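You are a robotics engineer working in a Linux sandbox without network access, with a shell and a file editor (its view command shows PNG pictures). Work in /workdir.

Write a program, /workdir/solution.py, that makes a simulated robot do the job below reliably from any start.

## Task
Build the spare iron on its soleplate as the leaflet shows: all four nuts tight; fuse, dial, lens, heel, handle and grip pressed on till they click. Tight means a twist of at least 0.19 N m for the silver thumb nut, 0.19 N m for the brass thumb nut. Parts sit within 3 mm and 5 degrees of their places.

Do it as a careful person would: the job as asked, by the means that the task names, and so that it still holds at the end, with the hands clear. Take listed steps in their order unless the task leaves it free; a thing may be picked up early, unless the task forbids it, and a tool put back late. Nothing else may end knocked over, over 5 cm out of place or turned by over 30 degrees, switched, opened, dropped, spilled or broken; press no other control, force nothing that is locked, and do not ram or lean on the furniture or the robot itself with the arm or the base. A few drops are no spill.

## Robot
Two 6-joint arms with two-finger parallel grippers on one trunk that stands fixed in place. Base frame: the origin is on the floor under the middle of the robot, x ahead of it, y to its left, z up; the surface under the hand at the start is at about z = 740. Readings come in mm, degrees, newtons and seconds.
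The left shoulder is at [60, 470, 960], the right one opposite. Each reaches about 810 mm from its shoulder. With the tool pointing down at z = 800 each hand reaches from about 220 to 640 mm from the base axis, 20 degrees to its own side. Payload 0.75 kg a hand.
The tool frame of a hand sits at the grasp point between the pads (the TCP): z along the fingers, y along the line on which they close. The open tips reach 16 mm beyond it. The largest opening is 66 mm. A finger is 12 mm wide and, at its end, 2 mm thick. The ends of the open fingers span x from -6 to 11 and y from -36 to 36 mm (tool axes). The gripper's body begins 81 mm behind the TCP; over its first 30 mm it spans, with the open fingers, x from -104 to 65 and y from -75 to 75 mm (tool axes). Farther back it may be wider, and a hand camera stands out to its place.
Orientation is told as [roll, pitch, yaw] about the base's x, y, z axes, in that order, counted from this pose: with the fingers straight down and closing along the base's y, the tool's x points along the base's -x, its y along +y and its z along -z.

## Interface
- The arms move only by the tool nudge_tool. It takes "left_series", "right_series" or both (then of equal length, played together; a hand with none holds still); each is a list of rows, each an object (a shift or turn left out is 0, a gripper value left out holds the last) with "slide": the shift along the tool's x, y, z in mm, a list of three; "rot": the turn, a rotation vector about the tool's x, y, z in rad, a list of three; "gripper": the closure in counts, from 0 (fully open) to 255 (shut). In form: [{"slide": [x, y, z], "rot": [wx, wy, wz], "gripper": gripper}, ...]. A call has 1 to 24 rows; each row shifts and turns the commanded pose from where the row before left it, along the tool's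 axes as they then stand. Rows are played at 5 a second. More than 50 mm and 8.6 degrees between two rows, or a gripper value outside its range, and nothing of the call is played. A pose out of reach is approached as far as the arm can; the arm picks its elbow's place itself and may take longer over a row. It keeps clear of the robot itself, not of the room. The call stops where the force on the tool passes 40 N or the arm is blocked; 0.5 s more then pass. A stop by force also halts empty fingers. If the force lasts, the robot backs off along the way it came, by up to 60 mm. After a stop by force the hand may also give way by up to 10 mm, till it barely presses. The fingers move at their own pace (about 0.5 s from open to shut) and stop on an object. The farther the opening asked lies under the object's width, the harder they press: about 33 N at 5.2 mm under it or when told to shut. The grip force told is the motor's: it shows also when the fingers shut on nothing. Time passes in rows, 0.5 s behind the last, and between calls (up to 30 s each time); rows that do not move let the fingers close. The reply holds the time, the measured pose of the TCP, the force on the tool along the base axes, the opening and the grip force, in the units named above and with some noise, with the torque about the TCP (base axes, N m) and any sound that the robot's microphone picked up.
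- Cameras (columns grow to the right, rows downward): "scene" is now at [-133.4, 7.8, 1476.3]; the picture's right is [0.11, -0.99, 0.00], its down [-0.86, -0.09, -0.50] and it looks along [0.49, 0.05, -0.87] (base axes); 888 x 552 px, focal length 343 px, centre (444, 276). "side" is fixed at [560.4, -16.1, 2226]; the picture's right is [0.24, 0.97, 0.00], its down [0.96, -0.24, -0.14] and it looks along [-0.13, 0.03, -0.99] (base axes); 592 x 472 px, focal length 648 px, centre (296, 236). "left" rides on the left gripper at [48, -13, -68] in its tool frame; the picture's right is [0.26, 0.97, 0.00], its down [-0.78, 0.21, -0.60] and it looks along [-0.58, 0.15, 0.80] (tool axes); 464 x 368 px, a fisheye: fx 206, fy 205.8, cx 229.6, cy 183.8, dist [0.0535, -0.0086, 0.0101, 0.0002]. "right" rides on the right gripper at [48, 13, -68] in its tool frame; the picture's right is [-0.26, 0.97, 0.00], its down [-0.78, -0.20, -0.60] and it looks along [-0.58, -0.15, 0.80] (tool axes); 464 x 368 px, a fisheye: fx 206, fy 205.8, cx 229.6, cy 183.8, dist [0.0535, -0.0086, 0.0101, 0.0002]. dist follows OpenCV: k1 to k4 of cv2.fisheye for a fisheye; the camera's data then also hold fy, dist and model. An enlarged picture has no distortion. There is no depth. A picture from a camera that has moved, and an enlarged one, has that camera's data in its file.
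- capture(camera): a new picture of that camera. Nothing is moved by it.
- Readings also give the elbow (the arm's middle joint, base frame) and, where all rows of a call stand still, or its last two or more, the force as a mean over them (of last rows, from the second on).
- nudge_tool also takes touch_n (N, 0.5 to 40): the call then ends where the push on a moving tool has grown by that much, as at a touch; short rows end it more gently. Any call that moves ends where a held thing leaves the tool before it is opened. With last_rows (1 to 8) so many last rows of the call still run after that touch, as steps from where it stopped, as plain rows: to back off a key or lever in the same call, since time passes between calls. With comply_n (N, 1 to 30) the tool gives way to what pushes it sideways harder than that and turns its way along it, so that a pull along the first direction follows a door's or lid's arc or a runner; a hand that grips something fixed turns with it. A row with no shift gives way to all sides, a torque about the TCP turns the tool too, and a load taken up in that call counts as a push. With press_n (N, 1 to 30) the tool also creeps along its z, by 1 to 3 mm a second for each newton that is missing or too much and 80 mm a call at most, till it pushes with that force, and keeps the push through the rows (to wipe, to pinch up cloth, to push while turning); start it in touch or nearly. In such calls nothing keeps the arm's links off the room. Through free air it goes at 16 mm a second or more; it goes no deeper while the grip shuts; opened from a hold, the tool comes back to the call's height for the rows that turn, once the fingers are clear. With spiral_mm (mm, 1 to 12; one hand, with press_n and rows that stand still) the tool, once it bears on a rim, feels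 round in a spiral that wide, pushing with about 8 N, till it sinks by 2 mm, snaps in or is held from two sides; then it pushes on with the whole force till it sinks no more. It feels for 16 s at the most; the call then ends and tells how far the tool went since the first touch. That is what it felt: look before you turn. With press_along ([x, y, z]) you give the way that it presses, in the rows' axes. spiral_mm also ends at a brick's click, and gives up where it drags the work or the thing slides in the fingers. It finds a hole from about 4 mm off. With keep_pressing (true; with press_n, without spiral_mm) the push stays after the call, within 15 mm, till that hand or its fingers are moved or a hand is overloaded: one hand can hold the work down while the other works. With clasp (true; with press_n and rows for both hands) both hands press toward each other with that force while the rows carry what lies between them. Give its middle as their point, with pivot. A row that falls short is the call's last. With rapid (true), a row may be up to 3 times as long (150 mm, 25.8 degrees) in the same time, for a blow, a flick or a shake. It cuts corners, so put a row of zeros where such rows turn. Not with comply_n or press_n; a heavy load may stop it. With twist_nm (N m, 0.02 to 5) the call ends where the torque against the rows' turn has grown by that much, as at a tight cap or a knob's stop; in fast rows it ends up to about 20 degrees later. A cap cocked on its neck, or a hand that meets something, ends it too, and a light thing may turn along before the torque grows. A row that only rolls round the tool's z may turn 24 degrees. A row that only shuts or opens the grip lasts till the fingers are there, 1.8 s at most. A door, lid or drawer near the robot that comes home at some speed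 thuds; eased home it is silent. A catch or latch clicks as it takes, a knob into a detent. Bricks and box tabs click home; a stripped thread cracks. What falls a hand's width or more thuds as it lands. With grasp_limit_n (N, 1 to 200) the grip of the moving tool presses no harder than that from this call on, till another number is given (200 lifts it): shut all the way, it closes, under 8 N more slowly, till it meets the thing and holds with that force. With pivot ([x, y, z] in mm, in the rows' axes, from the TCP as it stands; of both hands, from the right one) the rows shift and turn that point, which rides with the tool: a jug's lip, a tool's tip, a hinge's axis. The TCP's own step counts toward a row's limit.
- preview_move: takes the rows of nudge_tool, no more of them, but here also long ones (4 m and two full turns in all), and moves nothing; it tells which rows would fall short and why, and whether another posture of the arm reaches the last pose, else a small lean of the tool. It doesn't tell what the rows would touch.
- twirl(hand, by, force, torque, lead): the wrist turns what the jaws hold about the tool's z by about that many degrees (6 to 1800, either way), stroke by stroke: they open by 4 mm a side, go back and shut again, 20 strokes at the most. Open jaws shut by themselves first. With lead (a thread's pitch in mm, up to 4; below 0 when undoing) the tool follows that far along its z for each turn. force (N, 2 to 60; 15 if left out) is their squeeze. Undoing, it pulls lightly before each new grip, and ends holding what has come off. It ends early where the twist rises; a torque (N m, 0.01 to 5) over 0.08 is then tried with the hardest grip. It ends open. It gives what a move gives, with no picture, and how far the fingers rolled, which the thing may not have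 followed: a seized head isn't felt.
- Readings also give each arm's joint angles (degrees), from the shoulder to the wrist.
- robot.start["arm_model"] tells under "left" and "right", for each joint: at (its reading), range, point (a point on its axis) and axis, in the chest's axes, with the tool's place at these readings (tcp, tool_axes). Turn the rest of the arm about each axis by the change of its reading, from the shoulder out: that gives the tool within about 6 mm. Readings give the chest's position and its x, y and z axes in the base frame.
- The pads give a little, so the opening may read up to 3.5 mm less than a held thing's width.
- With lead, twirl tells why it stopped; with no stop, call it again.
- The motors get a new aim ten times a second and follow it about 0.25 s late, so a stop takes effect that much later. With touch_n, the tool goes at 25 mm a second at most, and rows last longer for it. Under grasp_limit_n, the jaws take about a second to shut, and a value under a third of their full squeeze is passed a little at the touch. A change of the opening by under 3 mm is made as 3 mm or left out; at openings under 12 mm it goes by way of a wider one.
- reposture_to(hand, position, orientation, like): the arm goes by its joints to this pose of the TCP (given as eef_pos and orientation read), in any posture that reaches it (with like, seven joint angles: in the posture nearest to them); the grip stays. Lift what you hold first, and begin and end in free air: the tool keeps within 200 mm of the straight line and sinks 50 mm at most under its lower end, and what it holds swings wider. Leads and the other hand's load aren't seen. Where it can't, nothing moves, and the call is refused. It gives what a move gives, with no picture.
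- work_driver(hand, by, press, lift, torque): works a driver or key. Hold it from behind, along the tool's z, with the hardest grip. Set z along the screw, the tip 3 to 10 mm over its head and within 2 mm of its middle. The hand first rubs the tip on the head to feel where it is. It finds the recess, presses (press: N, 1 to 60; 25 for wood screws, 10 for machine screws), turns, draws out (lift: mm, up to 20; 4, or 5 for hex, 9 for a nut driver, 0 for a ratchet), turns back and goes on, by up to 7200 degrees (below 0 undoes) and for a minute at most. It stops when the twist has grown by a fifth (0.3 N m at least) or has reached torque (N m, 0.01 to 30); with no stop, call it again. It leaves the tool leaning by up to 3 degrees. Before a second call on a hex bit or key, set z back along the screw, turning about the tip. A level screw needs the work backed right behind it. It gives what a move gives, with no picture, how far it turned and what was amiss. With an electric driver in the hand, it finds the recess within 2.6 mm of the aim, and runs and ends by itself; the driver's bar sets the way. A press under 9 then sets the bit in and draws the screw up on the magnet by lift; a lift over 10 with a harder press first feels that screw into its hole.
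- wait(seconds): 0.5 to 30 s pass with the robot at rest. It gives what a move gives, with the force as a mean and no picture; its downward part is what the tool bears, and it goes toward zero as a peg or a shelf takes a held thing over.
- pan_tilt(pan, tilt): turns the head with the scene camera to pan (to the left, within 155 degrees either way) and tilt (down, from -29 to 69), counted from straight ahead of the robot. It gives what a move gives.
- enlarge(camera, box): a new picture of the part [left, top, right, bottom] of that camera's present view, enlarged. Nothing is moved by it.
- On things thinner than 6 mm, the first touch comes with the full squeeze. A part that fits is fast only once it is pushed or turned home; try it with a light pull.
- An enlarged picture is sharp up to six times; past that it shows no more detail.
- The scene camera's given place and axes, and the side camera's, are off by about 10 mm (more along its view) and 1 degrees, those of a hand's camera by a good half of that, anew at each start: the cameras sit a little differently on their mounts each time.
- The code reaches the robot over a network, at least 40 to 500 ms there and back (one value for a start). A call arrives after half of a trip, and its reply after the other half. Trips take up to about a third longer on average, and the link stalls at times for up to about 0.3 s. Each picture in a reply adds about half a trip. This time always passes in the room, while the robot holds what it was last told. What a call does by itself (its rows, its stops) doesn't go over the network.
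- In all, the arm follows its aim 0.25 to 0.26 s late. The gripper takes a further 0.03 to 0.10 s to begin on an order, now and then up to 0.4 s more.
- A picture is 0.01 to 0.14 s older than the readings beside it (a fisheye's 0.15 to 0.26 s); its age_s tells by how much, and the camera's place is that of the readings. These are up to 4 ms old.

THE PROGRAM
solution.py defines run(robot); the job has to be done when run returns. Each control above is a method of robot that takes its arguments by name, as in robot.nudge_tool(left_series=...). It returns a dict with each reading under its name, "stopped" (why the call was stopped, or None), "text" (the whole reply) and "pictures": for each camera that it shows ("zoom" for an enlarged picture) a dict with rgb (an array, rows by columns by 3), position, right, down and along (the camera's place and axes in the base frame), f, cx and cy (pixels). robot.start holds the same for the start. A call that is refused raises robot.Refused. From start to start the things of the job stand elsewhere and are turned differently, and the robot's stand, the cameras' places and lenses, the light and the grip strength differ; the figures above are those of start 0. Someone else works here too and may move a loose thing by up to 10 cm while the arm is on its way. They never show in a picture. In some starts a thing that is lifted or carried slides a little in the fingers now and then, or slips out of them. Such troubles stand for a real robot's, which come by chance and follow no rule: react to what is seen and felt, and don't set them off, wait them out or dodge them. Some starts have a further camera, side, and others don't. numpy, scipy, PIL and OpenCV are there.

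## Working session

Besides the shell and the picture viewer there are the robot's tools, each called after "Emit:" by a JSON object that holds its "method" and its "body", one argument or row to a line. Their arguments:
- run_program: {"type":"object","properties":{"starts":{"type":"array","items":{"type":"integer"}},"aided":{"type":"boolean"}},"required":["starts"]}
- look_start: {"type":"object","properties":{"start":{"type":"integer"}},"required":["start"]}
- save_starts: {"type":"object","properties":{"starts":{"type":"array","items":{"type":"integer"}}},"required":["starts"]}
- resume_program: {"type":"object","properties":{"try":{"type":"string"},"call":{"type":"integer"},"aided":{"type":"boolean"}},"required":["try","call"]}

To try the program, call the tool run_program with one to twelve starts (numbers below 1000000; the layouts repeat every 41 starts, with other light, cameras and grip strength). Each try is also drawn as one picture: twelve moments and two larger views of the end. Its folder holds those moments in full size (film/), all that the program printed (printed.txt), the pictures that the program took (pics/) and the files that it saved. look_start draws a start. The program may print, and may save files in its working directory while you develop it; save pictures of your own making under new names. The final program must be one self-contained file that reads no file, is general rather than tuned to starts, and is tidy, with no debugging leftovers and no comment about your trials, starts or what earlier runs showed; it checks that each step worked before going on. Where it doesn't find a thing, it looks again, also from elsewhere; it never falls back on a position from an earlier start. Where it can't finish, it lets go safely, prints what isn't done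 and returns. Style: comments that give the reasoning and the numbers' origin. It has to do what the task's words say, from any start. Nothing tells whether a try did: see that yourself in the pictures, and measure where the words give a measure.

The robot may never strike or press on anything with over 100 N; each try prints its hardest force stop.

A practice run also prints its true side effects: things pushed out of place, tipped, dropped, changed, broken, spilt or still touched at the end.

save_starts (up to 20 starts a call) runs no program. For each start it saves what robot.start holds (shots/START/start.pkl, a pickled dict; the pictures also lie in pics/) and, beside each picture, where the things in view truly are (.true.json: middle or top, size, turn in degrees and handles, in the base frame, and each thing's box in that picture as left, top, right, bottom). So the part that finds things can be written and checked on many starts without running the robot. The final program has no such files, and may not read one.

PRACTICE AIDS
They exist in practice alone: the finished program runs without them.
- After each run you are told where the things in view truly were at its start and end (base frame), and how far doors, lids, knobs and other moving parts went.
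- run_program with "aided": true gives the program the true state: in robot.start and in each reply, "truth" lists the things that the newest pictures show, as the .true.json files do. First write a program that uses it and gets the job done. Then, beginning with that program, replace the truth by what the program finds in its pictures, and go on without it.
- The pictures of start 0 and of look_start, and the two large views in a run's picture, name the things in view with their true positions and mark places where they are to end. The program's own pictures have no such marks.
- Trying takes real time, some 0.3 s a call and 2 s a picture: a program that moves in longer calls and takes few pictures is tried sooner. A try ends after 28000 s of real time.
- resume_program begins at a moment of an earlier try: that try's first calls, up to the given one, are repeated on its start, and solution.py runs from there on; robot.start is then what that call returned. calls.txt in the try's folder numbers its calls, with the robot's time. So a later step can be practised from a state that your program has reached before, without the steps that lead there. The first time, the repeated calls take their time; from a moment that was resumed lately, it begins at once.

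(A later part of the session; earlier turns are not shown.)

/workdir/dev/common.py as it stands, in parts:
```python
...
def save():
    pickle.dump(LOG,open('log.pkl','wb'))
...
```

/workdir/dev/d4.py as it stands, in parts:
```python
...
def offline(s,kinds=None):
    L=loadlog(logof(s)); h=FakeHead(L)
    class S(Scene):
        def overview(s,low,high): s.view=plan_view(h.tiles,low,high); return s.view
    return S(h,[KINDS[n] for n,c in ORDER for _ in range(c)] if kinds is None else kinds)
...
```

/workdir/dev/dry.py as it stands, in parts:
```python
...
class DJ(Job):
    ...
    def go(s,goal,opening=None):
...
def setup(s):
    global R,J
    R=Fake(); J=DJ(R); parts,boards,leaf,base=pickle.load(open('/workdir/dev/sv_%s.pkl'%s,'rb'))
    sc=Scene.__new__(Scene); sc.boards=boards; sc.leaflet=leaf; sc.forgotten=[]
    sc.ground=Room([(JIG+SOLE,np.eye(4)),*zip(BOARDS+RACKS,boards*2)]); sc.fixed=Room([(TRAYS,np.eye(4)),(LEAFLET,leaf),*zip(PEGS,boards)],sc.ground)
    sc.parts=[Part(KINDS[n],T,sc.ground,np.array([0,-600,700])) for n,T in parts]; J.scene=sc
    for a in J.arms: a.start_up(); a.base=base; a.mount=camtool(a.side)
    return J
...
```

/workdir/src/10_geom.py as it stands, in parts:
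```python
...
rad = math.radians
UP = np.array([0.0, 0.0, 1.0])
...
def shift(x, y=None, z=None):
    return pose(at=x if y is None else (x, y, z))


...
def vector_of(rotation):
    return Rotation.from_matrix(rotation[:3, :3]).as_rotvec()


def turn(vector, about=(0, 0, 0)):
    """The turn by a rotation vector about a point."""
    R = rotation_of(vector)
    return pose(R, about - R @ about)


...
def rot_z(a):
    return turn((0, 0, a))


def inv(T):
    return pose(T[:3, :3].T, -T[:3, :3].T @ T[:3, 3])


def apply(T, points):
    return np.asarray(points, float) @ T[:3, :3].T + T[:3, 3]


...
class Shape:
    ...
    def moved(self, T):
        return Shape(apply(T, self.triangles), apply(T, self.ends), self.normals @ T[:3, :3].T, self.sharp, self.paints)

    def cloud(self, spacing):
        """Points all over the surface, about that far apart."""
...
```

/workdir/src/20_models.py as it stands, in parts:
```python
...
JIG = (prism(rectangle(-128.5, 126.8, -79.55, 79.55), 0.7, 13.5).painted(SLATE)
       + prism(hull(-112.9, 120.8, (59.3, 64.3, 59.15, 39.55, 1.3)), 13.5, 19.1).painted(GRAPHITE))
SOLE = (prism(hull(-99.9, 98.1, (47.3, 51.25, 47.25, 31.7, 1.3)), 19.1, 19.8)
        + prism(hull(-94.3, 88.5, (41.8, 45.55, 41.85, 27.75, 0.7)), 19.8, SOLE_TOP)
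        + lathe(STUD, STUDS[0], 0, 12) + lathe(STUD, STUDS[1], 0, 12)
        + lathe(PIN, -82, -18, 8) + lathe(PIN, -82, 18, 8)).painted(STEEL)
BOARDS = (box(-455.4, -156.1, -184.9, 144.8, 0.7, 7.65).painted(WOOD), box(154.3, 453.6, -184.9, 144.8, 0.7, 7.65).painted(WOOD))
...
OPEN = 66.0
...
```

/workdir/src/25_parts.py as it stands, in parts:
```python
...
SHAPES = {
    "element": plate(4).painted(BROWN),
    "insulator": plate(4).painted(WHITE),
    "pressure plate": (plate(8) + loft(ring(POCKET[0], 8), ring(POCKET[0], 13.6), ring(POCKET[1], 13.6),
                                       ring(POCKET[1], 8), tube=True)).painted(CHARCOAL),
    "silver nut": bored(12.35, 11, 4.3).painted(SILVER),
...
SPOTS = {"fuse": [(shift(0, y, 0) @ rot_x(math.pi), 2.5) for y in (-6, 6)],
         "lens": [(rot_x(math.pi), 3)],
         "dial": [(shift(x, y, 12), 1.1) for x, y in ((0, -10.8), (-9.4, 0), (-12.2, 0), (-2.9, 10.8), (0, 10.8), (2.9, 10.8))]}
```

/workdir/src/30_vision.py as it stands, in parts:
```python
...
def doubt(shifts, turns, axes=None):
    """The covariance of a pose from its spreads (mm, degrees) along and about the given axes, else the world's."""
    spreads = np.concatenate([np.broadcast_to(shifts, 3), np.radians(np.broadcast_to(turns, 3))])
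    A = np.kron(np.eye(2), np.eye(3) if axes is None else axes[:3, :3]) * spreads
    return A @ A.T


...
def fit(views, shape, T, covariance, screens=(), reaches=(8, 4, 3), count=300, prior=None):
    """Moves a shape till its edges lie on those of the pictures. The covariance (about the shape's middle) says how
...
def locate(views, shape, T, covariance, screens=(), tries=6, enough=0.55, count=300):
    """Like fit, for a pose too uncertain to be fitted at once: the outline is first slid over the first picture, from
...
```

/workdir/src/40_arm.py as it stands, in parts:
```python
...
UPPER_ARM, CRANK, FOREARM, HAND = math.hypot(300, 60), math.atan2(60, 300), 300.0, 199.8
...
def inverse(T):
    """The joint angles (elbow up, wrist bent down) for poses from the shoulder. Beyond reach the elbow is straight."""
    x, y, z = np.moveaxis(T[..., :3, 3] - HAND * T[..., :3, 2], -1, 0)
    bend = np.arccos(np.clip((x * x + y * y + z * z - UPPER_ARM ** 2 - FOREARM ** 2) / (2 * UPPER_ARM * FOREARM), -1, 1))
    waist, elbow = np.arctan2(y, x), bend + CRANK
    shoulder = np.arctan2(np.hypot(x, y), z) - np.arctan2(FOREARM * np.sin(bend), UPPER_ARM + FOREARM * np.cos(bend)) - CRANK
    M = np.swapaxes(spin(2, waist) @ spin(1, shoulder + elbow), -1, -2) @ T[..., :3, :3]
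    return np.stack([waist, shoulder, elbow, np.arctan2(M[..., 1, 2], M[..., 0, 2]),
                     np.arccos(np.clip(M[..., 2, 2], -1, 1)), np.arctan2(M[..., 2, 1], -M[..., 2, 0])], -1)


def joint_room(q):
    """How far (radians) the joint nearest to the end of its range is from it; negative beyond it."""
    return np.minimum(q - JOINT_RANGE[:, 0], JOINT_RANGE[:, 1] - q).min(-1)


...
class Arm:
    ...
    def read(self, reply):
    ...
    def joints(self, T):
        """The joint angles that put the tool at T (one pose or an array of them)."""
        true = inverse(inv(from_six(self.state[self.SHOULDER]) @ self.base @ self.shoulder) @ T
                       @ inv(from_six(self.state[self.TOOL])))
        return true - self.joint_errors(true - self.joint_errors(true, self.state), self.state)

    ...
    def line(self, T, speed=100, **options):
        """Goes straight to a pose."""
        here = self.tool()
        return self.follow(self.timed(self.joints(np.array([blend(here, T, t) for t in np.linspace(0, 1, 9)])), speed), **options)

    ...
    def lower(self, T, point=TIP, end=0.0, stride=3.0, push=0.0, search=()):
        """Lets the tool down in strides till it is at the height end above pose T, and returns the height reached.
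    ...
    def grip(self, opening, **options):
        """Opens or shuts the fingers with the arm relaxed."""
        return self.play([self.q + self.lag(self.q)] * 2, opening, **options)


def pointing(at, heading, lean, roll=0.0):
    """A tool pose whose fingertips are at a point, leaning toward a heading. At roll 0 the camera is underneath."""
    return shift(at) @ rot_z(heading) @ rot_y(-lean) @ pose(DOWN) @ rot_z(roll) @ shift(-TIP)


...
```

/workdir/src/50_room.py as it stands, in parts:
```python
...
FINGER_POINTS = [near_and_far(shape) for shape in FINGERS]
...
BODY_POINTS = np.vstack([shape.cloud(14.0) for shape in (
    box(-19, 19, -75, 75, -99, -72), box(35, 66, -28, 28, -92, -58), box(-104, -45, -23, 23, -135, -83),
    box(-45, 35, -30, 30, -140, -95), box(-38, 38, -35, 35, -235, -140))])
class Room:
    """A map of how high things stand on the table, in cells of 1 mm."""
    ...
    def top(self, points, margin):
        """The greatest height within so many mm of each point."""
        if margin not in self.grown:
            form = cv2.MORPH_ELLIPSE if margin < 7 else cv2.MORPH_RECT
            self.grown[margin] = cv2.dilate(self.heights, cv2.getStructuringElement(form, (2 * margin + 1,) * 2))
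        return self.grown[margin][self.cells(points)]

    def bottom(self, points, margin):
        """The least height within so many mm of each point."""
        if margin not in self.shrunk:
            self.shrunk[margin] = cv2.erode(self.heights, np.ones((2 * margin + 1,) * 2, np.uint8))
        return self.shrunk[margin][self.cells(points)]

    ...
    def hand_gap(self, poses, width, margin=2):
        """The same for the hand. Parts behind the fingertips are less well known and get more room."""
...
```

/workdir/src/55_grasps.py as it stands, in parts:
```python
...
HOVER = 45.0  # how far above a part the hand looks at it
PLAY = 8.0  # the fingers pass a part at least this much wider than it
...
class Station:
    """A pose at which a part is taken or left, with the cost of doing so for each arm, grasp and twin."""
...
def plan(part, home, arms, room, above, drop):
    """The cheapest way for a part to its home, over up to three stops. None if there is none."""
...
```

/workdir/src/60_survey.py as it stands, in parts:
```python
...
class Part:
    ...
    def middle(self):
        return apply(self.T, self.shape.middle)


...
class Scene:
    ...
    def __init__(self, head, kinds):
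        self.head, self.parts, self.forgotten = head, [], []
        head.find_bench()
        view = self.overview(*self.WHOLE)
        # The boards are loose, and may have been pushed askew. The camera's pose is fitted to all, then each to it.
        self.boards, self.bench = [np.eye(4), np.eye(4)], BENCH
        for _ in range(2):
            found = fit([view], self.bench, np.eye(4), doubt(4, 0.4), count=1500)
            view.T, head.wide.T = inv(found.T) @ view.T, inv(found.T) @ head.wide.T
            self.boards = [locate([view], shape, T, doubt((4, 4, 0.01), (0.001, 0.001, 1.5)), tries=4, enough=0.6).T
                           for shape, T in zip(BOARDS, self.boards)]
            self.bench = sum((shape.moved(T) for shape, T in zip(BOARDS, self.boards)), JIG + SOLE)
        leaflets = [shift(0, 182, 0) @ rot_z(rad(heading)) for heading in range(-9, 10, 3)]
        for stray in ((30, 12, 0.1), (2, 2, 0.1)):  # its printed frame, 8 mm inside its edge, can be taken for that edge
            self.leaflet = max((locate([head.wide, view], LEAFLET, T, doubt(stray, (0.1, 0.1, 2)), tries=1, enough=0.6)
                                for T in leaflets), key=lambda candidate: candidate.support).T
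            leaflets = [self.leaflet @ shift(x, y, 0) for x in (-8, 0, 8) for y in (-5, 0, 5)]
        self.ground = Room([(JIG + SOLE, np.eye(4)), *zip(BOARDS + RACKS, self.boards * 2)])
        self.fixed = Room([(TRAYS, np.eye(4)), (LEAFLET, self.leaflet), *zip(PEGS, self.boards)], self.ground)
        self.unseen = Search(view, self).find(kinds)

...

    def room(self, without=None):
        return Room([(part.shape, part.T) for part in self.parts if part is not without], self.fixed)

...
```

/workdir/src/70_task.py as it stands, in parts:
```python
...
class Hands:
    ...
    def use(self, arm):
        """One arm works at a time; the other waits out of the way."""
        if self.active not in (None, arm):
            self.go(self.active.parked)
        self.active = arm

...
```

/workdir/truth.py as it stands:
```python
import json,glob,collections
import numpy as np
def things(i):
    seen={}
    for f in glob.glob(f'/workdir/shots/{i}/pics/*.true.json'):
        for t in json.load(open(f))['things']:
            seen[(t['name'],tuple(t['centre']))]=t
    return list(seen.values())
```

```bash
cd /workdir; export OMP_NUM_THREADS=1 OPENBLAS_NUM_THREADS=1; cat > dev/why2.py <<'E'
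src=open('/workdir/dev/dry.py').read().split("if __name__")[0]; exec(src)
s,name,where=sys.argv[1:4]
J=setup(s)
for st in J.steps:
    p=[p for p in J.scene.parts if p.kind is st.kind and not p.fitted][0]
    if st.name.startswith(name): break
    p.T=st.home; p.fitted=True
room=J.scene.room(p); S=Station(p.kind,p.T if where=='s' else st.home,J.arms,HOVER if where=='s' else st.over+14)
print(p.T.round(2),[b[:2,3].round(1) for b in J.scene.boards]); n=0
for a,g,t in zip(*np.nonzero(np.isfinite(S.costs))):
    P=S.poses[g,t]; gr=p.kind.grasps[g]; w=min(gr.width+PLAY,OPEN)
    if t>0 and len(p.kind.twins)==2 or n>30: continue
    n+=1; W=[apply(P,x) for x in (BODY_POINTS,FINGER_POINTS[0][0]+(0,w/2,0),FINGER_POINTS[1][0]-(0,w/2,0),FINGER_POINTS[0][1]+(0,w/2,0),FINGER_POINTS[1][1]-(0,w/2,0))]
    G=[(x[:,2]-room.top(x,m)-o) for x,m,o in zip(W,(8,2,2,3,3),(5,0,0,2,2))]; k=np.argmin([x.min() for x in G])
    print(a,g,'w',gr.width,'z',P[:3,2].round(2),'camup %.1f'%P[2,0],'cost %.1f'%S.costs[a,g,t],np.round([x.min() for x in G]),W[k][G[k].argmin()].round())
E
python3 dev/why2.py 11 term g;  python3 dev/why2.py 7 insul s | head -12
```

```text
[[  -0.75    0.66    0.01 -175.51]
 [  -0.66   -0.75   -0.     45.35]
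 [   0.     -0.01    1.      7.77]
 [   0.      0.      0.      1.  ]] [array([0.1, 0.8]), array([ 6.5, -4.1])]
1 0 w 48 z [-0.74  0.   -0.67] camup 0.7 cost 1.3 [-43.  -9.  -8.  -4.  -6.] [40. -3. 42.]
1 1 w 48 z [-0.74  0.   -0.67] camup -0.7 cost 1.3 [-43.  -6.  -3.  -2.  -2.] [26.  0. 46.]
1 2 w 48 z [-0.66  0.   -0.75] camup 0.7 cost 1.1 [-32.  -5.  -7.  -3.  -3.] [38. -3. 57.]
1 3 w 48 z [-0.66  0.   -0.75] camup -0.7 cost 1.1 [-30.  -5.  -2.   0.   2.] [23.  0. 59.]
1 4 w 48 z [-0.56  0.   -0.83] camup 0.6 cost 1.1 [-18.  -4.  -5.   0.   0.] [34. -3. 71.]
1 5 w 48 z [-0.56  0.   -0.83] camup -0.6 cost 1.2 [-17.  -2.   2.   3.   4.] [19.  0. 71.]
1 6 w 48 z [-0.45  0.   -0.89] camup 0.5 cost 1.4 [-8. -2. -2.  4.  3.] [37.  8. 80.]
1 44 w 18 z [ 0.    0.45 -0.89] camup -0.5 cost 1.2 [ 57.   9. -10.  32. -14.] [-54.  -2.  70.]
1 45 w 18 z [ 0.    0.45 -0.89] camup 0.5 cost 1.0 [ 25. -10.   9.   3.  30.] [-64.  -1.  43.]
1 46 w 18 z [ 0.    0.56 -0.83] camup -0.6 cost 0.9 [ 47.   9. -10.  30.  -6.] [-64.  -3.  43.]
1 47 w 18 z [ 0.    0.56 -0.83] camup 0.6 cost 0.8 [ 29. -10.   9.   2.  27.] [-64.  -3.  43.]
1 48 w 18 z [ 0.    0.66 -0.75] camup -0.7 cost 0.9 [40.  9. -9. 27.  4.] [-68.  -4.  32.]
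1 49 w 18 z [ 0.    0.66 -0.75] camup 0.7 cost 0.9 [34. -9.  9.  1. 24.] [-69.  -4.  32.]
1 50 w 18 z [ 0.    0.74 -0.67] camup -0.7 cost 1.0 [33.  9. -9. 25.  2.] [-68.  -4.  32.]
1 51 w 18 z [ 0.    0.74 -0.67] camup 0.7 cost 1.0 [17. -9.  9. -2. 21.] [-69.  -4.  32.]
[[   1.     -0.06   -0.   -369.48]
 [   0.06    1.     -0.01   -4.05]
 [   0.      0.01    1.     14.29]
 [   0.      0.      0.      1.  ]] [array([-7.3,  8.2]), array([-0.4, -1.8])]
0 0 w 55.8 z [-0.74 -0.04 -0.67] camup 0.7 cost 0.7 [-11. -10.   4.   0.  12.] [-237.  -18.    2.]
0 1 w 55.8 z [-0.74 -0.04 -0.67] camup -0.7 cost 0.7 [ 6.  4. -9. 16.  0.] [-379.   30.   14.]
0 2 w 55.8 z [-0.65 -0.04 -0.76] camup 0.7 cost 0.5 [ 7. -9.  4.  1. 15.] [-378.   30.   14.]
0 3 w 55.8 z [-0.65 -0.04 -0.76] camup -0.7 cost 0.5 [17.  4. -9. 18.  1.] [-383.   29.   14.]
0 4 w 55.8 z [-0.56 -0.03 -0.83] camup 0.6 cost 0.3 [24. -9.  4.  3. 18.] [-377.   30.   15.]
0 5 w 55.8 z [-0.56 -0.03 -0.83] camup -0.6 cost 0.3 [28.  4. -9. 21.  3.] [-379.   30.   15.]
0 6 w 55.8 z [-0.45 -0.02 -0.89] camup 0.5 cost 0.2 [41. -8.  4.  4. 21.] [-380.   29.   14.]
0 7 w 55.8 z [-0.45 -0.02 -0.89] camup -0.5 cost 0.2 [39.  4. -8. 23.  5.] [-382.   29.   14.]
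```

```bash
cd /workdir; export OMP_NUM_THREADS=1 OPENBLAS_NUM_THREADS=1; cat > /tmp/t.py <<'E'
src=open('/workdir/dev/dry.py').read().split("if __name__")[0]; exec(src)
J=setup('11'); st=J.steps[5]; a=J.arms[0]
for g in st.kind.grasps[18:26]:
    P=st.home@g.T; print(P[:3,2].round(2),np.degrees(a.joints(P)).round(),np.degrees(a.joints(shift(0,0,33)@P)).round())
E
python3 /tmp/t.py; python3 - <<'E'
from PIL import Image
im=Image.open('/workdir/pics/sv_7.png').crop((100,200,900,900)); im2=Image.open('/workdir/pics/sv_5.png').crop((1500,500,2070,1070))
o=Image.new('RGB',(1370,700)); o.paste(im,(0,0)); o.paste(im2,(800,0)); o.save('/workdir/pics/t1.png')
E
```

```text
[ 0.45  0.   -0.89] [-41.  78.  11. -21.  73.  52.] [-41.  75.  11. -21.  76.  51.]
[ 0.45  0.   -0.89] [ -40.   79.   11.  -21.   73. -127.] [ -40.   76.   11.  -21.   76. -128.]
[ 0.56  0.   -0.83] [-39.  79.  11. -28.  69.  56.] [-39.  76.  11. -27.  71.  55.]
[ 0.56  0.   -0.83] [ -39.   74.   24.  -29.   63. -120.] [ -39.   71.   23.  -29.   66. -122.]
[ 0.66  0.   -0.75] [-38.  69.  35. -39.  55.  70.] [-38.  66.  35. -38.  57.  67.]
[ 0.66  0.   -0.75] [ -37.   69.   37.  -40.   54. -109.] [ -37.   65.   38.  -39.   56. -111.]
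[ 0.74  0.   -0.67] [-36.  67.  43. -52.  50.  81.] [-36.  63.  44. -50.  52.  79.]
[ 0.74  0.   -0.67] [-36.  67.  45. -52.  50. -97.] [ -36.   63.   46.  -51.   51. -100.]
```

View /workdir/pics/t1.png

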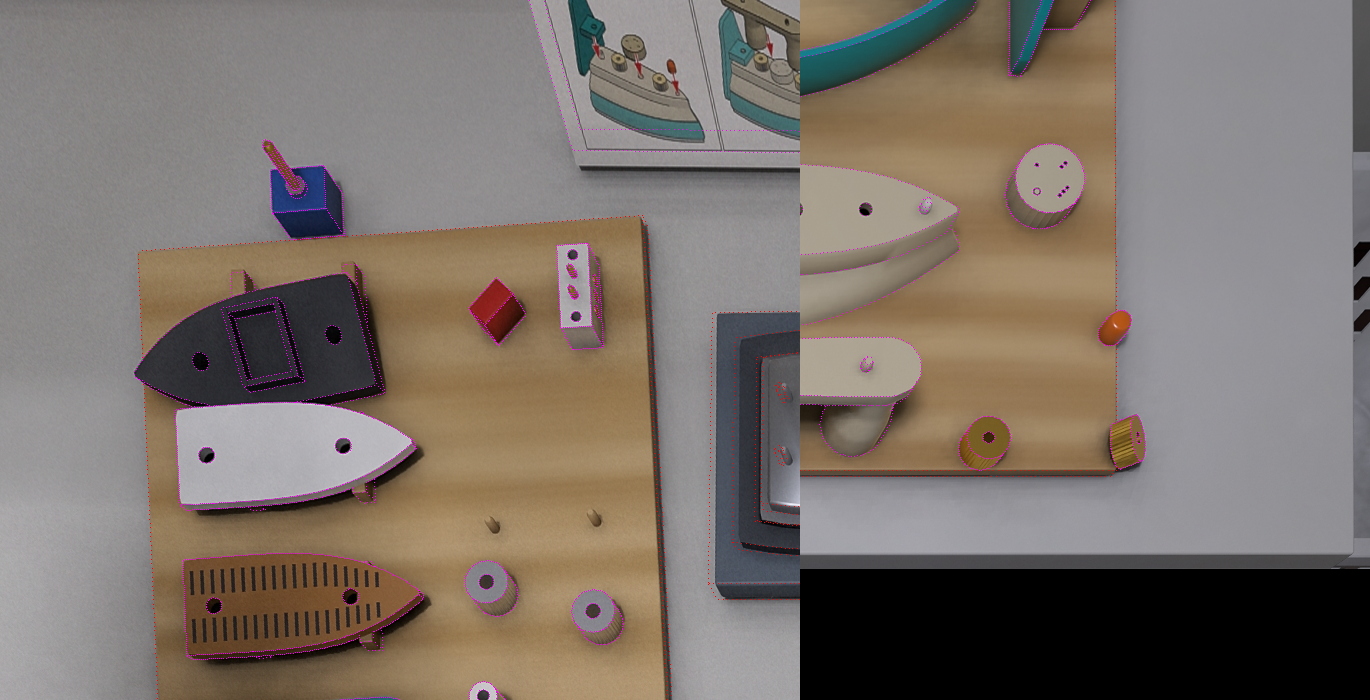

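```bash
cd /workdir; export OMP_NUM_THREADS=1 OPENBLAS_NUM_THREADS=1; python3 - <<'E'
import re
p='/workdir/src/60_survey.py'; s=open(p).read()
old=s[s.index("        # The boards are loose, and may have been pushed askew."):s.index("        leaflets = [shift(0, 182, 0)")]
new='''        # The boards are loose, and may have been pushed askew. Each piece is fitted to the picture, then the camera to all.
        self.boards = [np.eye(4), np.eye(4)]
        for _ in range(3):
            jig, *boards = (locate([view], shape, T, doubt((4, 4, 0.01), (0.001, 0.001, 1.5)), tries=4, enough=0.6).T
                            for shape, T in zip((JIG + SOLE, *BOARDS), (np.eye(4), *self.boards)))
            self.boards = [inv(jig) @ T for T in boards]
            self.bench = sum((shape.moved(T) for shape, T in zip(BOARDS, self.boards)), JIG + SOLE)
            found = fit([view], self.bench, jig, doubt(4, 0.4), count=1500)
            view.T, head.wide.T = inv(found.T) @ view.T, inv(found.T) @ head.wide.T
'''
s=s.replace(old,new); open(p,'w').write(s)
E
cat > /tmp/t.py <<'E'
src=open('/workdir/dev/d4.py').read().split("if __name__")[0]; exec(src)
for s in sys.argv[1:]:
    sc=offline(s,[]); v=sc.view
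    print(s,[(b[:2,3].round(1).tolist(),round(np.degrees(vector_of(b)[2]),1)) for b in sc.boards],[round(fit([v],sh,T,doubt(.01,.001)).support,2) for sh,T in zip((JIG+SOLE,*BOARDS),(np.eye(4),*sc.boards))],flush=True)
E
(python3 /tmp/t.py 0 1 2 3 4 7 11 16 > /tmp/a.txt &); python3 /tmp/t.py 21 30 32 38 5 6 8 9; sleep 2; cat /tmp/a.txt;  V=1 python3 dev/dry.py 3 | grep -A3 -B6 CLOSE | head -20;  V=1 python3 dev/dry.py 11 | grep -A3 -B3 "would leave" | head
```

```text
21 [([-0.4, -30.1], np.float64(-1.9)), ([0.3, -0.6], np.float64(0.1))] [0.23, 0.22, 0.22]
30 [([-4.3, -0.4], np.float64(1.1)), ([-5.0, 3.8], np.float64(-0.5))] [0.23, 0.21, 0.17]
32 [([-13.1, 16.3], np.float64(5.6)), ([-0.6, 0.1], np.float64(-0.0))] [0.22, 0.2, 0.2]
38 [([6.4, -8.2], np.float64(0.3)), ([0.6, -0.9], np.float64(0.1))] [0.23, 0.22, 0.21]
5 [([-0.0, 0.0], np.float64(0.0)), ([0.0, -0.2], np.float64(-0.0))] [0.22, 0.21, 0.22]
6 [([-0.1, 0.0], np.float64(0.0)), ([-0.0, -0.2], np.float64(0.0))] [0.22, 0.2, 0.23]
8 [([-0.6, -0.1], np.float64(0.0)), ([0.3, -0.3], np.float64(0.0))] [0.23, 0.24, 0.22]
9 [([-0.3, -0.1], np.float64(0.0)), ([0.3, -0.2], np.float64(0.0))] [0.23, 0.22, 0.23]
0 [([-0.0, -0.1], np.float64(0.0)), ([0.1, -0.2], np.float64(0.0))] [0.23, 0.21, 0.2]
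1 [([-0.0, -0.0], np.float64(-0.0)), ([0.0, 0.1], np.float64(-0.0))] [0.22, 0.21, 0.17]
2 [([0.1, -0.1], np.float64(0.0)), ([-0.0, -0.1], np.float64(0.0))] [0.24, 0.22, 0.23]
3 [([-1.0, -8.2], np.float64(-0.1)), ([-0.3, 0.0], np.float64(-0.0))] [0.23, 0.21, 0.21]
4 [([-2.2, -17.3], np.float64(0.6)), ([-1.4, 1.8], np.float64(-0.4))] [0.21, 0.17, 0.17]
7 [([-10.2, 7.7], np.float64(3.3)), ([-3.0, -2.2], np.float64(-0.2))] [0.22, 0.21, 0.19]
11 [([2.0, 0.1], np.float64(-0.0)), ([6.3, -2.8], np.float64(-0.2))] [0.23, 0.23, 0.2]
16 [([0.0, 0.1], np.float64(0.0)), ([-0.1, -0.0], np.float64(0.0))] [0.23, 0.21, 0.22]
t1361 screwed brass nut 2.2 0 0.3 2.2
t1420 screwed brass nut 2.2 2 0.0 0.3
t1424 check brass nut 0.0 0.0 0.0 True
t1424 route heel 9.4 1 86 [ -76. -157.    9.]
t1436 grasp heel 0.0 [-0.  0.  0.] 66.0
t1438 width heel 49.7 49.7
t1439 CLOSE heel 208.9 -29.6
t1454 route heel 3.0 0 75 False
t1480 grasp heel -0.0 [-0. -0. -0.] 66.0
t1481 width heel 49.7 49.7
--
t1628 route grip 0.1 0 15 False
t1648 grasp grip -0.0 [-0. -0. -0.] 53.0
t1650 width grip 31 31
t1663 entry grip 1.9 5.2 [0. 0. 2.] 0.0
t1664 seat grip -0.5 0.0 [ 0.  0. -0.]
t1669 check grip 0.0 0.0 0.0 True
3 jig [480.  39.] 1669s 661 calls cpu 11: silver l180/0; silver l105/20; brass  l180/0; brass  r115/34; heel x2 c3.0 CLOSE heel 208.9 -29.6
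t1314 width brass nut 24.7 24.7
t1331 seat brass nut 4.4 0.0 [-0.  0.  4.]
t1339 pull brass nut 170 [28.  0. 91.] [-0.  0.  5.] [ 0. -0.  0.]
t1342 TROUBLE brass nut a move would leave the arm's reach
t1344 check brass nut 1.6 10.7 0.7 False
t1344 arc brass nut right 180 0.0
t1403 screwed brass nut 2.0 0 8.7 2.0
--
t1892 entry grip 1.9 5.2 [-0.  0.  2.] 0.0
t1893 seat grip -0.5 0.0 [-0.  0. -0.]
```

```bash
cd /workdir; export OMP_NUM_THREADS=1 OPENBLAS_NUM_THREADS=1; cat > /tmp/t.py <<'E'
src=open('/workdir/dev/dry.py').read().split("if __name__")[0]; exec(src)
J=setup('3'); 
for st in J.steps:
    if st.name=='heel': break
    p=[p for p in J.scene.parts if p.kind is st.kind and not p.fitted][0]; p.T=st.home; p.fitted=True
p=[p for p in J.scene.parts if p.name=='heel'][0]; print(p.T)
r=plan(p,st.home,J.arms,J.scene.room(p),st.over+14,0); a=J.arms[r.arm]; T=p.T@r.twin@r.grasp.T
print(T,np.degrees(a.joints(T)),np.degrees(a.joints(shift(0,0,45)@T)))
J.use(a); J.go(shift(0,0,45)@T); print(np.degrees(a.q)); a.line(T);print(np.degrees(a.q)); a.lower(T); print(np.degrees(a.q)); a.grip(0) if 0 else 0
E
python3 /tmp/t.py
```

```text
[[ -0.08  -0.99  -0.07 379.15]
 [  0.52  -0.1    0.84 237.07]
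 [ -0.85   0.03   0.53   9.88]
 [  0.     0.     0.     1.  ]]
[[  0.06  -0.99  -0.09 398.24]
 [ -0.79  -0.1    0.61 117.12]
 [ -0.62   0.03  -0.79 216.57]
 [  0.     0.     0.     1.  ]] [12.66 17.64 94.65 -5.37 29.85 10.95] [12.66 14.94 89.63 -4.38 37.54  9.76]
[12.66 14.94 89.63 -4.38 37.54  9.76]
[12.66 17.64 94.65 -5.37 29.85 10.95]
[12.66 17.64 94.65 -5.37 29.85 10.95]
```

```bash
cd /workdir; export OMP_NUM_THREADS=1 OPENBLAS_NUM_THREADS=1; cat > src/55_grasps.py <<'E'


# ---------------------------------------------------------------------------------------------------------------------
# How parts are held, and by which arm. The jig lies at the limit of the arms' reach, so the hands have to lean, and
# a part that no single hold takes from where it lies to where it belongs is set down and taken anew on the way.
# ---------------------------------------------------------------------------------------------------------------------

HOVER = 45.0  # how far above a part the hand looks at it
PLAY, LEAST_PLAY = 8.0, 4.0  # how much wider than a part the fingers pass it: as a rule, and where room is short


class Grasp:
    """A tool pose in a part's axes, the part's width there, a cost, and how much higher it may be taken if need be."""

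    def __init__(self, T, width, cost, slack):
        self.T, self.width, self.cost, self.slack = T, width, cost, slack


def pinches(at, width, floor, heading=0, cost=0.0, slack=3.0, depth=4.0, leans=(0, 10, 20, 27, 34, 41, 48, 55)):
    """Grasps about a point that lean either way along a heading (degrees) and close across it. The fingertips go past
    the point by depth, or till their lower corner (5 mm from their middle) is at the floor."""
    grasps = []
    for lean in sorted({way * rad(lean) for lean in leans for way in (1, -1)}):
        past = min(depth, (at[2] - floor - 5 * abs(math.sin(lean))) / max(math.cos(lean), 0.1))
        grasps += [Grasp(pointing(at, rad(heading), lean, roll) @ shift(0, 0, past), width, cost, slack) for roll in (0, math.pi)]
    return grasps


def plate_pinches(floor, slack):
    """A plate's sides are parallel behind its middle (x = -10), and taper ahead of it."""
    return [grasp for x, width, cost in ((-12, 55.8, 0), (-28, 56.5, 0.3), (-45, 56.4, 1.2), (3, 54, 0.8))
            for grasp in pinches((x, 0, 3), width, floor, cost=cost, slack=slack, depth=7)]


def wall_pinches():
    """The skirt is too wide for the hand, and is taken by its wall: at either side, or at the rear."""
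    sides = [grasp for x, y, slope, cost in ((-20, 48.3, -3.5, 0), (-50, 49.1, 0.5, 0.3), (10, 44.3, -12, 0.3), (-75, 48, 4, 1))
             for way in (1, -1) for grasp in pinches((x, way * y, 17), 5.2, 9, way * slope, cost, depth=8)]
    return sides + pinches((-98.2, 0, 17), 5.2, 9, 90, 1.5, depth=8)


class Kind:
    """A kind of part.

    Its twins are the turns that leave it the same, its doubles those that leave its outline much the same, and its
    rests are the ways it can lie. A small part has a body (its sizes along x, y and z, the last negative if it can't be
    taken by its ends) by which it can be held however it lies.
    """

    def __init__(self, name, grasps, turns=1, either_end=False, rests=(), body=None, doubles=()):
        self.name, self.shape, self.grasps, self.round = name, SHAPES[name], grasps, turns > 2
        self.spots = SPOTS.get(name, ())
        self.doubles = [turn(np.radians(double), self.shape.middle) for double in doubles]
        ends = [np.eye(4)] + [turn((0, math.pi, 0), self.shape.middle)] * either_end
        self.twins = np.array([rot_z(2 * math.pi * k / turns) @ end for k in range(turns) for end in ends])
        self.rests = [shift(0, 0, -apply(R, self.shape.points)[:, 2].min()) @ R for R in (np.eye(4), *rests)]
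        self.leeway = []  # turns out of a rest from which it falls back into that rest
        for rest, axis in itertools.product(self.rests[1:] if body else (), range(3)):
            if abs(rest[2, axis]) < 0.1 and body[axis] > 0:
                heading = math.degrees(math.atan2(rest[1, axis], rest[0, axis])) + 90
                self.grasps += [Grasp(inv(rest) @ grasp.T, grasp.width, 1.0, grasp.slack) for grasp in pinches(
                    apply(rest, (0, 0, abs(body[2]) / 2)), body[axis], 1.5, heading, slack=2.0, depth=2)]


def on_side(axis, degrees=90):
    return turn(rad(degrees) * np.eye(3)[axis])


KINDS = {kind.name: kind for kind in (
    # The thin plates lie on rails, which lets the fingertips reach below them.
    Kind("element", plate_pinches(-2.5, 3.4)),
    Kind("insulator", plate_pinches(-2.5, 3.4)),
    # Where its sides are out of reach, the pressure plate is taken by the rim of its pocket, 5.6 mm high.
    Kind("pressure plate", plate_pinches(1.0, 3.0) + pinches((-10, 0, 11), 33, 8.6, 90, 3.5, 0.7)
         + pinches((-10, 0, 11), 38.6, 8.6, 0, 3.5, 0.7)),
    Kind("silver nut", pinches((0, 0, 5.5), 24.7, 1.5), 24, True, [on_side(1)], (24.7, 24.7, 11)),
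    # Only 6 mm lie between the terminal block's place and the plates, so across its width it is best held high up.
    Kind("terminal block", pinches((0, 0, 7), 48, 2, cost=0.2) + pinches((0, 0, 10), 18, 7.5, 90, 0.6, 1.5), 2,
         rests=[on_side(1), on_side(0)], body=(18, 48, -14)),
    # The thermostat's lowest 5.6 mm go into its pocket.
    Kind("thermostat", pinches((0, 0, 11.5), 31.8, 7, slack=2.0) + pinches((0, 0, 11.5), 25.6, 7, 90, slack=2.0), 2,
         rests=[on_side(1), on_side(0)], body=(25.6, 31.8, -15.8)),
    Kind("spacer", pinches((0, 0, 8.5), 16, 3, depth=2.5), 24, True, [on_side(1)], (16, 16, 17)),
    Kind("fuse", pinches((0, 0, 7), 23.7, 2, depth=2) + pinches((0, 0, 7), 13.7, 2, 90, depth=2), 2,
         rests=[on_side(1), on_side(0), on_side(1, 180)], body=(13.7, 23.7, 13.8),
         doubles=[(0, angle, 0) for angle in (0, 90, 180, 270)]),
    Kind("skirt", wall_pinches()),
    Kind("hood", [grasp for x, width, cost in ((-22, 51.3, 0), (-45, 52, 0.6), (-5, 50.2, 0.4))
                  for grasp in pinches((x, 0, 22), width, 15, cost=cost, depth=6)]),
    Kind("brass nut", pinches((0, 0, 5.5), 24.7, 1.5), 24, True, [on_side(1)], (24.7, 24.7, 11)),
    # The heel is taken by its lug, by the top of its plate, or by the plate's edges.
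    Kind("heel", pinches((-1, 0, 5), 36, 1.2) + pinches((-23.3, 0, 38), 6.6, 25, 90, 1.5, depth=8)
         + pinches((-23.3, 0, 26), 49.7, 0, 0, 2.5, depth=5, leans=range(0, 110, 12)),
         rests=[on_side(1, 56.9), on_side(1, -90)]),
    Kind("lens", pinches((0, 0, 5.5), 14, 1.2, slack=2.0, depth=1.5), 24, rests=[on_side(1), on_side(1, 180)],
         body=(14, 14, 13), doubles=[(0, 0, 0), (0, 180, 0)]),
    Kind("dial", [grasp for heading in range(0, 180, 15) for grasp in pinches((0, 0, 6), 39.4, 1.5, heading)],
         doubles=[(0, 0, angle) for angle in range(0, 360, 4)]),
    Kind("handle", [grasp for x, width, cost in ((-12, 31.3, 0), (-27, 31, 0.3)) for grasp in pinches(
        (x, 0, 46.4), width, 38, cost=cost, depth=7)]),
    Kind("grip", [grasp for x, width, cost in ((-23, 31, 0), (-45, 33.5, 0.8), (0, 32.3, 0.8)) for grasp in pinches(
        (x, 0, 4), width, -1.0, cost=cost, slack=2.0, depth=6)]))}
# The heel can't stand. Set down on its lower edge, it leans over onto its lug, 57 degrees from upright.
del KINDS["heel"].rests[0]
KINDS["heel"].leeway = [turn((0, -rad(angle), 0), np.array([-20, 0, -47.5])) for angle in (15, 30, 45)]


def strain(arm, poses, above, reserve=2.5):
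    """A cost for holding the tool at poses, and a height above them: for leaning, and for joints near their limits.
    Plans keep some degrees in reserve, for the part that does not sit in the hand just as planned."""
    room = np.minimum(joint_room(arm.joints(poses)), joint_room(arm.joints(shift(0, 0, above) @ poses)))
    lean = np.arccos(np.clip(-poses[..., 2, 2], -1, 1))
    cost = 0.6 * (lean / rad(45)) ** 2 + 1.5 * np.maximum(1 - room / rad(15), 0) ** 2
    return np.where((room > rad(reserve - 1)) & (lean < rad(64 - reserve)), cost, np.inf)


def needed_rise(room, poses, width, allowed):
    """How much higher than the poses the hand has to stay, with its fingers opened round a part of that width, and a
    cost for that. Rather than rise by more than is allowed, the hand makes do with the least of room."""
    roomy = np.maximum(0.5 - room.hand_gap(poses, min(width + PLAY, OPEN)), 0)
    if np.all(roomy <= allowed):
        return roomy, 0.15 * roomy
    snug = np.maximum(0.5 - room.hand_gap(poses, width + LEAST_PLAY, 1), allowed)
    return np.minimum(roomy, snug), np.where(roomy > allowed, 2 + 0.15 * snug, 0.15 * roomy)


def skew_between(A, B):
    """The degrees between two poses."""
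    return math.degrees(np.linalg.norm(vector_of(inv(A) @ B)))


def berth(grasp, skew):
    """The room that a part takes up between fingers that are so many degrees askew to it."""
    return grasp.width + 0.45 * skew


class Station:
    """A pose at which a part is taken or left, with the cost of doing so for each arm, grasp and twin. The pose may be
    askew to that in which the part lies: the fingers turn it as they shut, or it topples when they open."""

    def __init__(self, kind, T, arms, above, lying=None):
        self.kind, self.T, self.skew = kind, T, 0 if lying is None else skew_between(T, lying)
        self.poses = (T @ kind.twins)[None] @ np.array([grasp.T for grasp in kind.grasps])[:, None]
        self.costs = np.full((len(arms), *self.poses.shape[:2]), np.inf)
        # The fingers must point down, and close along a fairly level line.
        fair = (-self.poses[..., 2, 2] > 0.45) & (abs(self.poses[..., 2, 1]) < 0.6)
        for costs, arm in zip(self.costs, arms):
            costs[fair] = strain(arm, self.poses[fair], above) + 0.08 * self.skew

    def check(self, room, drop=None, lying=None):
        """Rules out what collides. A part may be taken higher by its grasp's slack, and let go of higher by drop."""
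        itself = Room([(self.kind.shape, self.T if lying is None else lying)])
        for index, grasp in enumerate(self.kind.grasps):
            tried = np.isfinite(self.costs[:, index]).any(0)
            if tried.any():
                poses, allowed = self.poses[index, tried], grasp.slack if drop is None else drop
                width = berth(grasp, 0 if lying is None else self.skew)
                rises, costs = needed_rise(room, poses, width, allowed)
                good = (rises <= allowed) & (itself.hand_gap(poses, min(width + PLAY, OPEN), 0) > -3)
                self.costs[:, index, tried] += np.where(good & (width < OPEN - LEAST_PLAY), costs, np.inf)
        return self


# Places to set a part down, in zones: before the jig, where both arms reach, and on either board.
ZONES = ([[(x + dx, y) for y in (-165, -190, -135) for dx in (0, -20, 20)] for x in (0, -60, 60, -110, 110)]
         + [[(way * x, y) for x in xs for y in (-110, -60, -10, -140, 40)] for way in (1, -1) for xs in ((230, 270), (340, 390, 520))])


def resting_places(kind, room):
    """Poses on free, flat ground: for each rest, heading and zone the first that is."""
    for rest in kind.rests:
        spread = kind.round and abs(rest[2, 2]) > 0.99
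        for heading in np.radians([0] if spread else range(0, 360 // (2 if len(kind.twins) == 2 and rest[2, 2] > 0.99 else 1), 20)):
            lying = rot_z(heading) @ rest
            footprint = apply(lying, kind.shape.cloud(6.0)) - apply(lying, kind.shape.middle)
            for zone in ZONES:
                for x, y in zone:
                    points = footprint + (x, y, 0)
                    level = room.top(points, 12).max()
                    if level < 9 and room.bottom(points, 12).min() > level - 0.5:
                        yield shift(*((x, y) - apply(lying, kind.shape.middle)[:2]), level) @ lying
                        break


def releases(kind, T):
    """The poses in which a part can be let go of so as to lie at T."""
    def lowest(S):
        return apply(S, kind.shape.points)[:, 2].min()

    return [T] + [T @ leeway for leeway in kind.leeway if lowest(T @ leeway) > lowest(T) - 0.5]


class Route:
    """The first leg of a part's way: the arm, its grasp, the turn (part's axes) that this is given, and the resting
    place that the part is taken to, unless that is its home."""

    def __init__(self, cost, arm, grasp, part, starts, target):
        start = min(starts, key=lambda station: station.costs[arm, grasp].min())
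        self.cost, self.arm, self.grasp, self.target = cost, arm, part.kind.grasps[grasp], target
        self.skew, self.twin = inv(part.T) @ start.T, part.kind.twins[start.costs[arm, grasp].argmin()]


def plan(part, arms, room, goal=None):
    """The cheapest way for a part to a goal (a station), over up to three stops, or just up. None if there is none."""
    kind, stop_cost = part.kind, 3.0  # every regrasp takes time and can fail
    holding = np.array([grasp.cost for grasp in kind.grasps])
    last = np.zeros((len(arms), len(holding))) if goal is None else goal.costs.min(2)
    starts, stops, checked = [], None, set()

    def least(stations):
        return np.min([station.costs.min(2) for station in stations], 0)

    def best(onward):
        return np.unravel_index((first + onward).argmin(), first.shape)

    for skews in ((0,), (15, -15, 30, -30)) if np.isfinite(last).any() else ():
        starts += [Station(kind, turn(rad(skew) * UP, part.middle()) @ part.T, arms, HOVER, part.T).check(room, lying=part.T)
                   for skew in skews]
        first = least(starts) + holding + part.tried
        if (first + last).min() < first.min() + last.min() + stop_cost:
            return Route((first + last).min(), *best(last), part, starts, None)
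        if stops is None:
            stops = [[Station(kind, T, arms, HOVER, rest) for T in releases(kind, rest)] for rest in resting_places(kind, room)]
            takes, leaves = (np.reshape([least(stop[:count]) for stop in stops], (-1, *last.shape)) for count in (1, None))
        while True:
            # onward[arm, grasp] is the cost of the rest of the way while holding the part so; via is the next stop.
            onward, via, holds = last, np.full(last.shape, -1), None
            for _ in range(3 if stops else 0):
                taking = (takes + holding + onward).reshape(len(stops), -1)
                holds, through = taking.argmin(1), leaves + taking.min(1)[:, None, None] + stop_cost
                via, onward = np.where(through.min(0) < onward, through.argmin(0), via), np.minimum(onward, through.min(0))
            if not np.isfinite((first + onward).min()):
                break
            hold, way = best(onward), []
            while via[hold] >= 0 and len(way) < 4:
                way.append(via[hold])
                hold = np.unravel_index(holds[way[-1]], last.shape)
            if checked.issuperset(way):
                return Route((first + onward).min(), *best(onward), part, starts, stops[way[0]][0].T if way else None)
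            # Collisions take long to check, so only stops that would be used are checked.
            for k in set(way) - checked:
                leaves[k], takes[k] = least([station.check(room) for station in stops[k]]), least(stops[k][:1])
                checked.add(k)
    return None
E
python3 - <<'E'
p='/workdir/src/40_arm.py'; s=open(p).read()
s=s.replace('''for poses from the shoulder. Beyond reach the elbow is straight."""''','''for poses from the shoulder. Toward a pose that is beyond
    reach the arm stretches till its elbow is 16 degrees from straight."""''')
s=s.replace("/ (2 * UPPER_ARM * FOREARM), -1, 1))","/ (2 * UPPER_ARM * FOREARM), -1, 0.961))")
open(p,'w').write(s)
p='/workdir/src/60_survey.py'; s=open(p).read()
s=s.replace('''    def room(self, without=None):
        return Room([(part.shape, part.T) for part in self.parts if part is not without], self.fixed)''','''    def room(self, *without):
        return Room([(part.shape, part.T) for part in self.parts if part not in without], self.fixed)''')
open(p,'w').write(s)
E
cat > dev/why.py <<'E'
# plans only: for each layout and step, say whether there's a route, and why not
src=open('/workdir/dev/dry.py').read().split("if __name__")[0]; exec(src)
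for s in sys.argv[1:]:
    J=setup(s); res=[]
    for st in J.steps:
        parts=[p for p in J.scene.parts if p.kind is st.kind and not p.fitted]; t0=time.time()
        b=Station(st.kind,st.home,J.arms,st.over+14); m0=np.isfinite(b.costs).any(2).sum(); b.check(J.scene.room(*parts),st.drop); m1=np.isfinite(b.costs).any(2).sum()
        rs=[(plan(p,J.arms,J.scene.room(p),b),p) for p in parts]; t0=time.time()-t0
        r,p=min(rs,key=lambda x:x[0].cost if x[0] else 1e9); room=J.scene.room(p)
        if r is None:
            a=Station(p.kind,p.T,J.arms,HOVER); n0=np.isfinite(a.costs).any(2).sum(); a.check(room); n1=np.isfinite(a.costs).any(2).sum()
            d=min(np.hypot(*(p.middle()-apply(x.base,x.shoulder[:3,3]))[:2]) for x in J.arms)
            res.append('NO %s at %s d%.0f up %s start %d/%d goal %d/%d'%(p.name,p.middle().round(),d,p.T[2,:3].round(1),n1,n0,m1,m0))
        elif r.cost>float(os.environ.get('C',7)) and p.name!='heel' or r.cost>11 or skew_between(r.skew,np.eye(4))>1 or t0>6: res.append('%s c%.1f s%.0f %.0fs'%(p.name[:6],r.cost,skew_between(r.skew,np.eye(4)),t0))
        p.T=st.home; p.fitted=True; J.scene.ground=Room([(p.shape,p.T)],J.scene.ground)
    if res: print(s,'; '.join(res),flush=True)
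E
(python3 dev/why.py $(seq 0 19) > /tmp/dry1.txt 2>&1 &) ; python3 dev/why.py $(seq 20 39) > /tmp/dry2.txt 2>&1; sleep 3; cat /tmp/dry1.txt /tmp/dry2.txt
```

```text
0 fuse c2.5 s15 1s
2 pressu c9.6 s0 0s
5 NO lens at [ 454. -101.    7.] d323 up [0. 0. 1.] start 0/40 goal 68/68
7 NO heel at [297. 251.  17.] d739 up [-0.8  0.   0.5] start 0/0 goal 52/69
8 pressu c7.5 s0 0s
9 fuse c7.0 s0 1s
11 NO terminal block at [-175.   45.   18.] d656 up [ 0. -0.  1.] start 16/18 goal 0/54; NO thermostat at [-277.  173.   21.] d712 up [0. 0. 1.] start 0/0 goal 72/72; NO heel at [297. 275.  17.] d747 up [-0.9 -0.   0.5] start 0/0 goal 25/36
12 NO heel at [360. 279.  17.] d715 up [-0.9 -0.   0.5] start 0/0 goal 35/50
14 NO thermostat at [-275.  228.   21.] d728 up [ 0. -0.  1.] start 0/0 goal 73/76
15 fuse c3.2 s15 1s
16 NO heel at [313. 270.  17.] d718 up [-0.9 -0.   0.5] start 0/0 goal 35/50
21 pressu c7.3 s15 0s
23 thermo c3.3 s15 1s
24 termin c3.4 s15 1s
25 pressu c8.4 s30 0s
26 pressu c9.1 s0 0s
29 pressu c7.4 s0 0s
32 lens c6.1 s30 1s
34 heel c12.1 s15 2s
35 skirt c7.2 s30 0s; heel c12.3 s15 7s
36 NO heel at [286. 217.  17.] d660 up [-0.8  0.   0.6] start 0/0 goal 31/53
37 NO terminal block at [-136.  104.    9.] d669 up [-1.   0.  -0.1] start 0/0 goal 29/66; NO fuse at [-308.  214.    7.] d705 up [ 0. -0.  1.] start 0/0 goal 63/66
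```

```bash
cd /workdir; export OMP_NUM_THREADS=1 OPENBLAS_NUM_THREADS=1; cat > /tmp/t.py <<'E'
src=open('/workdir/dev/dry.py').read().split("if __name__")[0]; exec(src)
st=pickle.load(open('/workdir/shots/0/start.pkl','rb'))
for j in st['arm_model']['left']['joints']: print(j)
for lean in (34,41,48,55,62,70):
    out=[]
    for d in range(640,780,10):
        T=pointing((d,0,740+6-960),0,rad(lean)); q=np.degrees(inverse(T)); out.append('%d:%.0f/%.0f/%.0f'%(d,q[1],q[2],q[4]))
    print(lean,' '.join(out))
E
python3 /tmp/t.py; python3 - <<'E'
from PIL import Image
ims=[Image.open('/workdir/pics/sv_%d.png'%s).crop((1250,0,2070,560)).resize((574,392)) for s in (7,11,12,16,36,34)]
o=Image.new('RGB',(574*3,392*2))
for i,m in enumerate(ims): o.paste(m,(i%3*574,i//3*392))
o.save('/workdir/pics/t2.png')
E
```

```text
Traceback (most recent call last):
  File "/tmp/t.py", line 3, in <module>
    for j in st['arm_model']['left']['joints']: print(j)
             ~~~~~~~~~~~~~~~~~~~~~~~^^^^^^^^^^
KeyError: 'joints'
```

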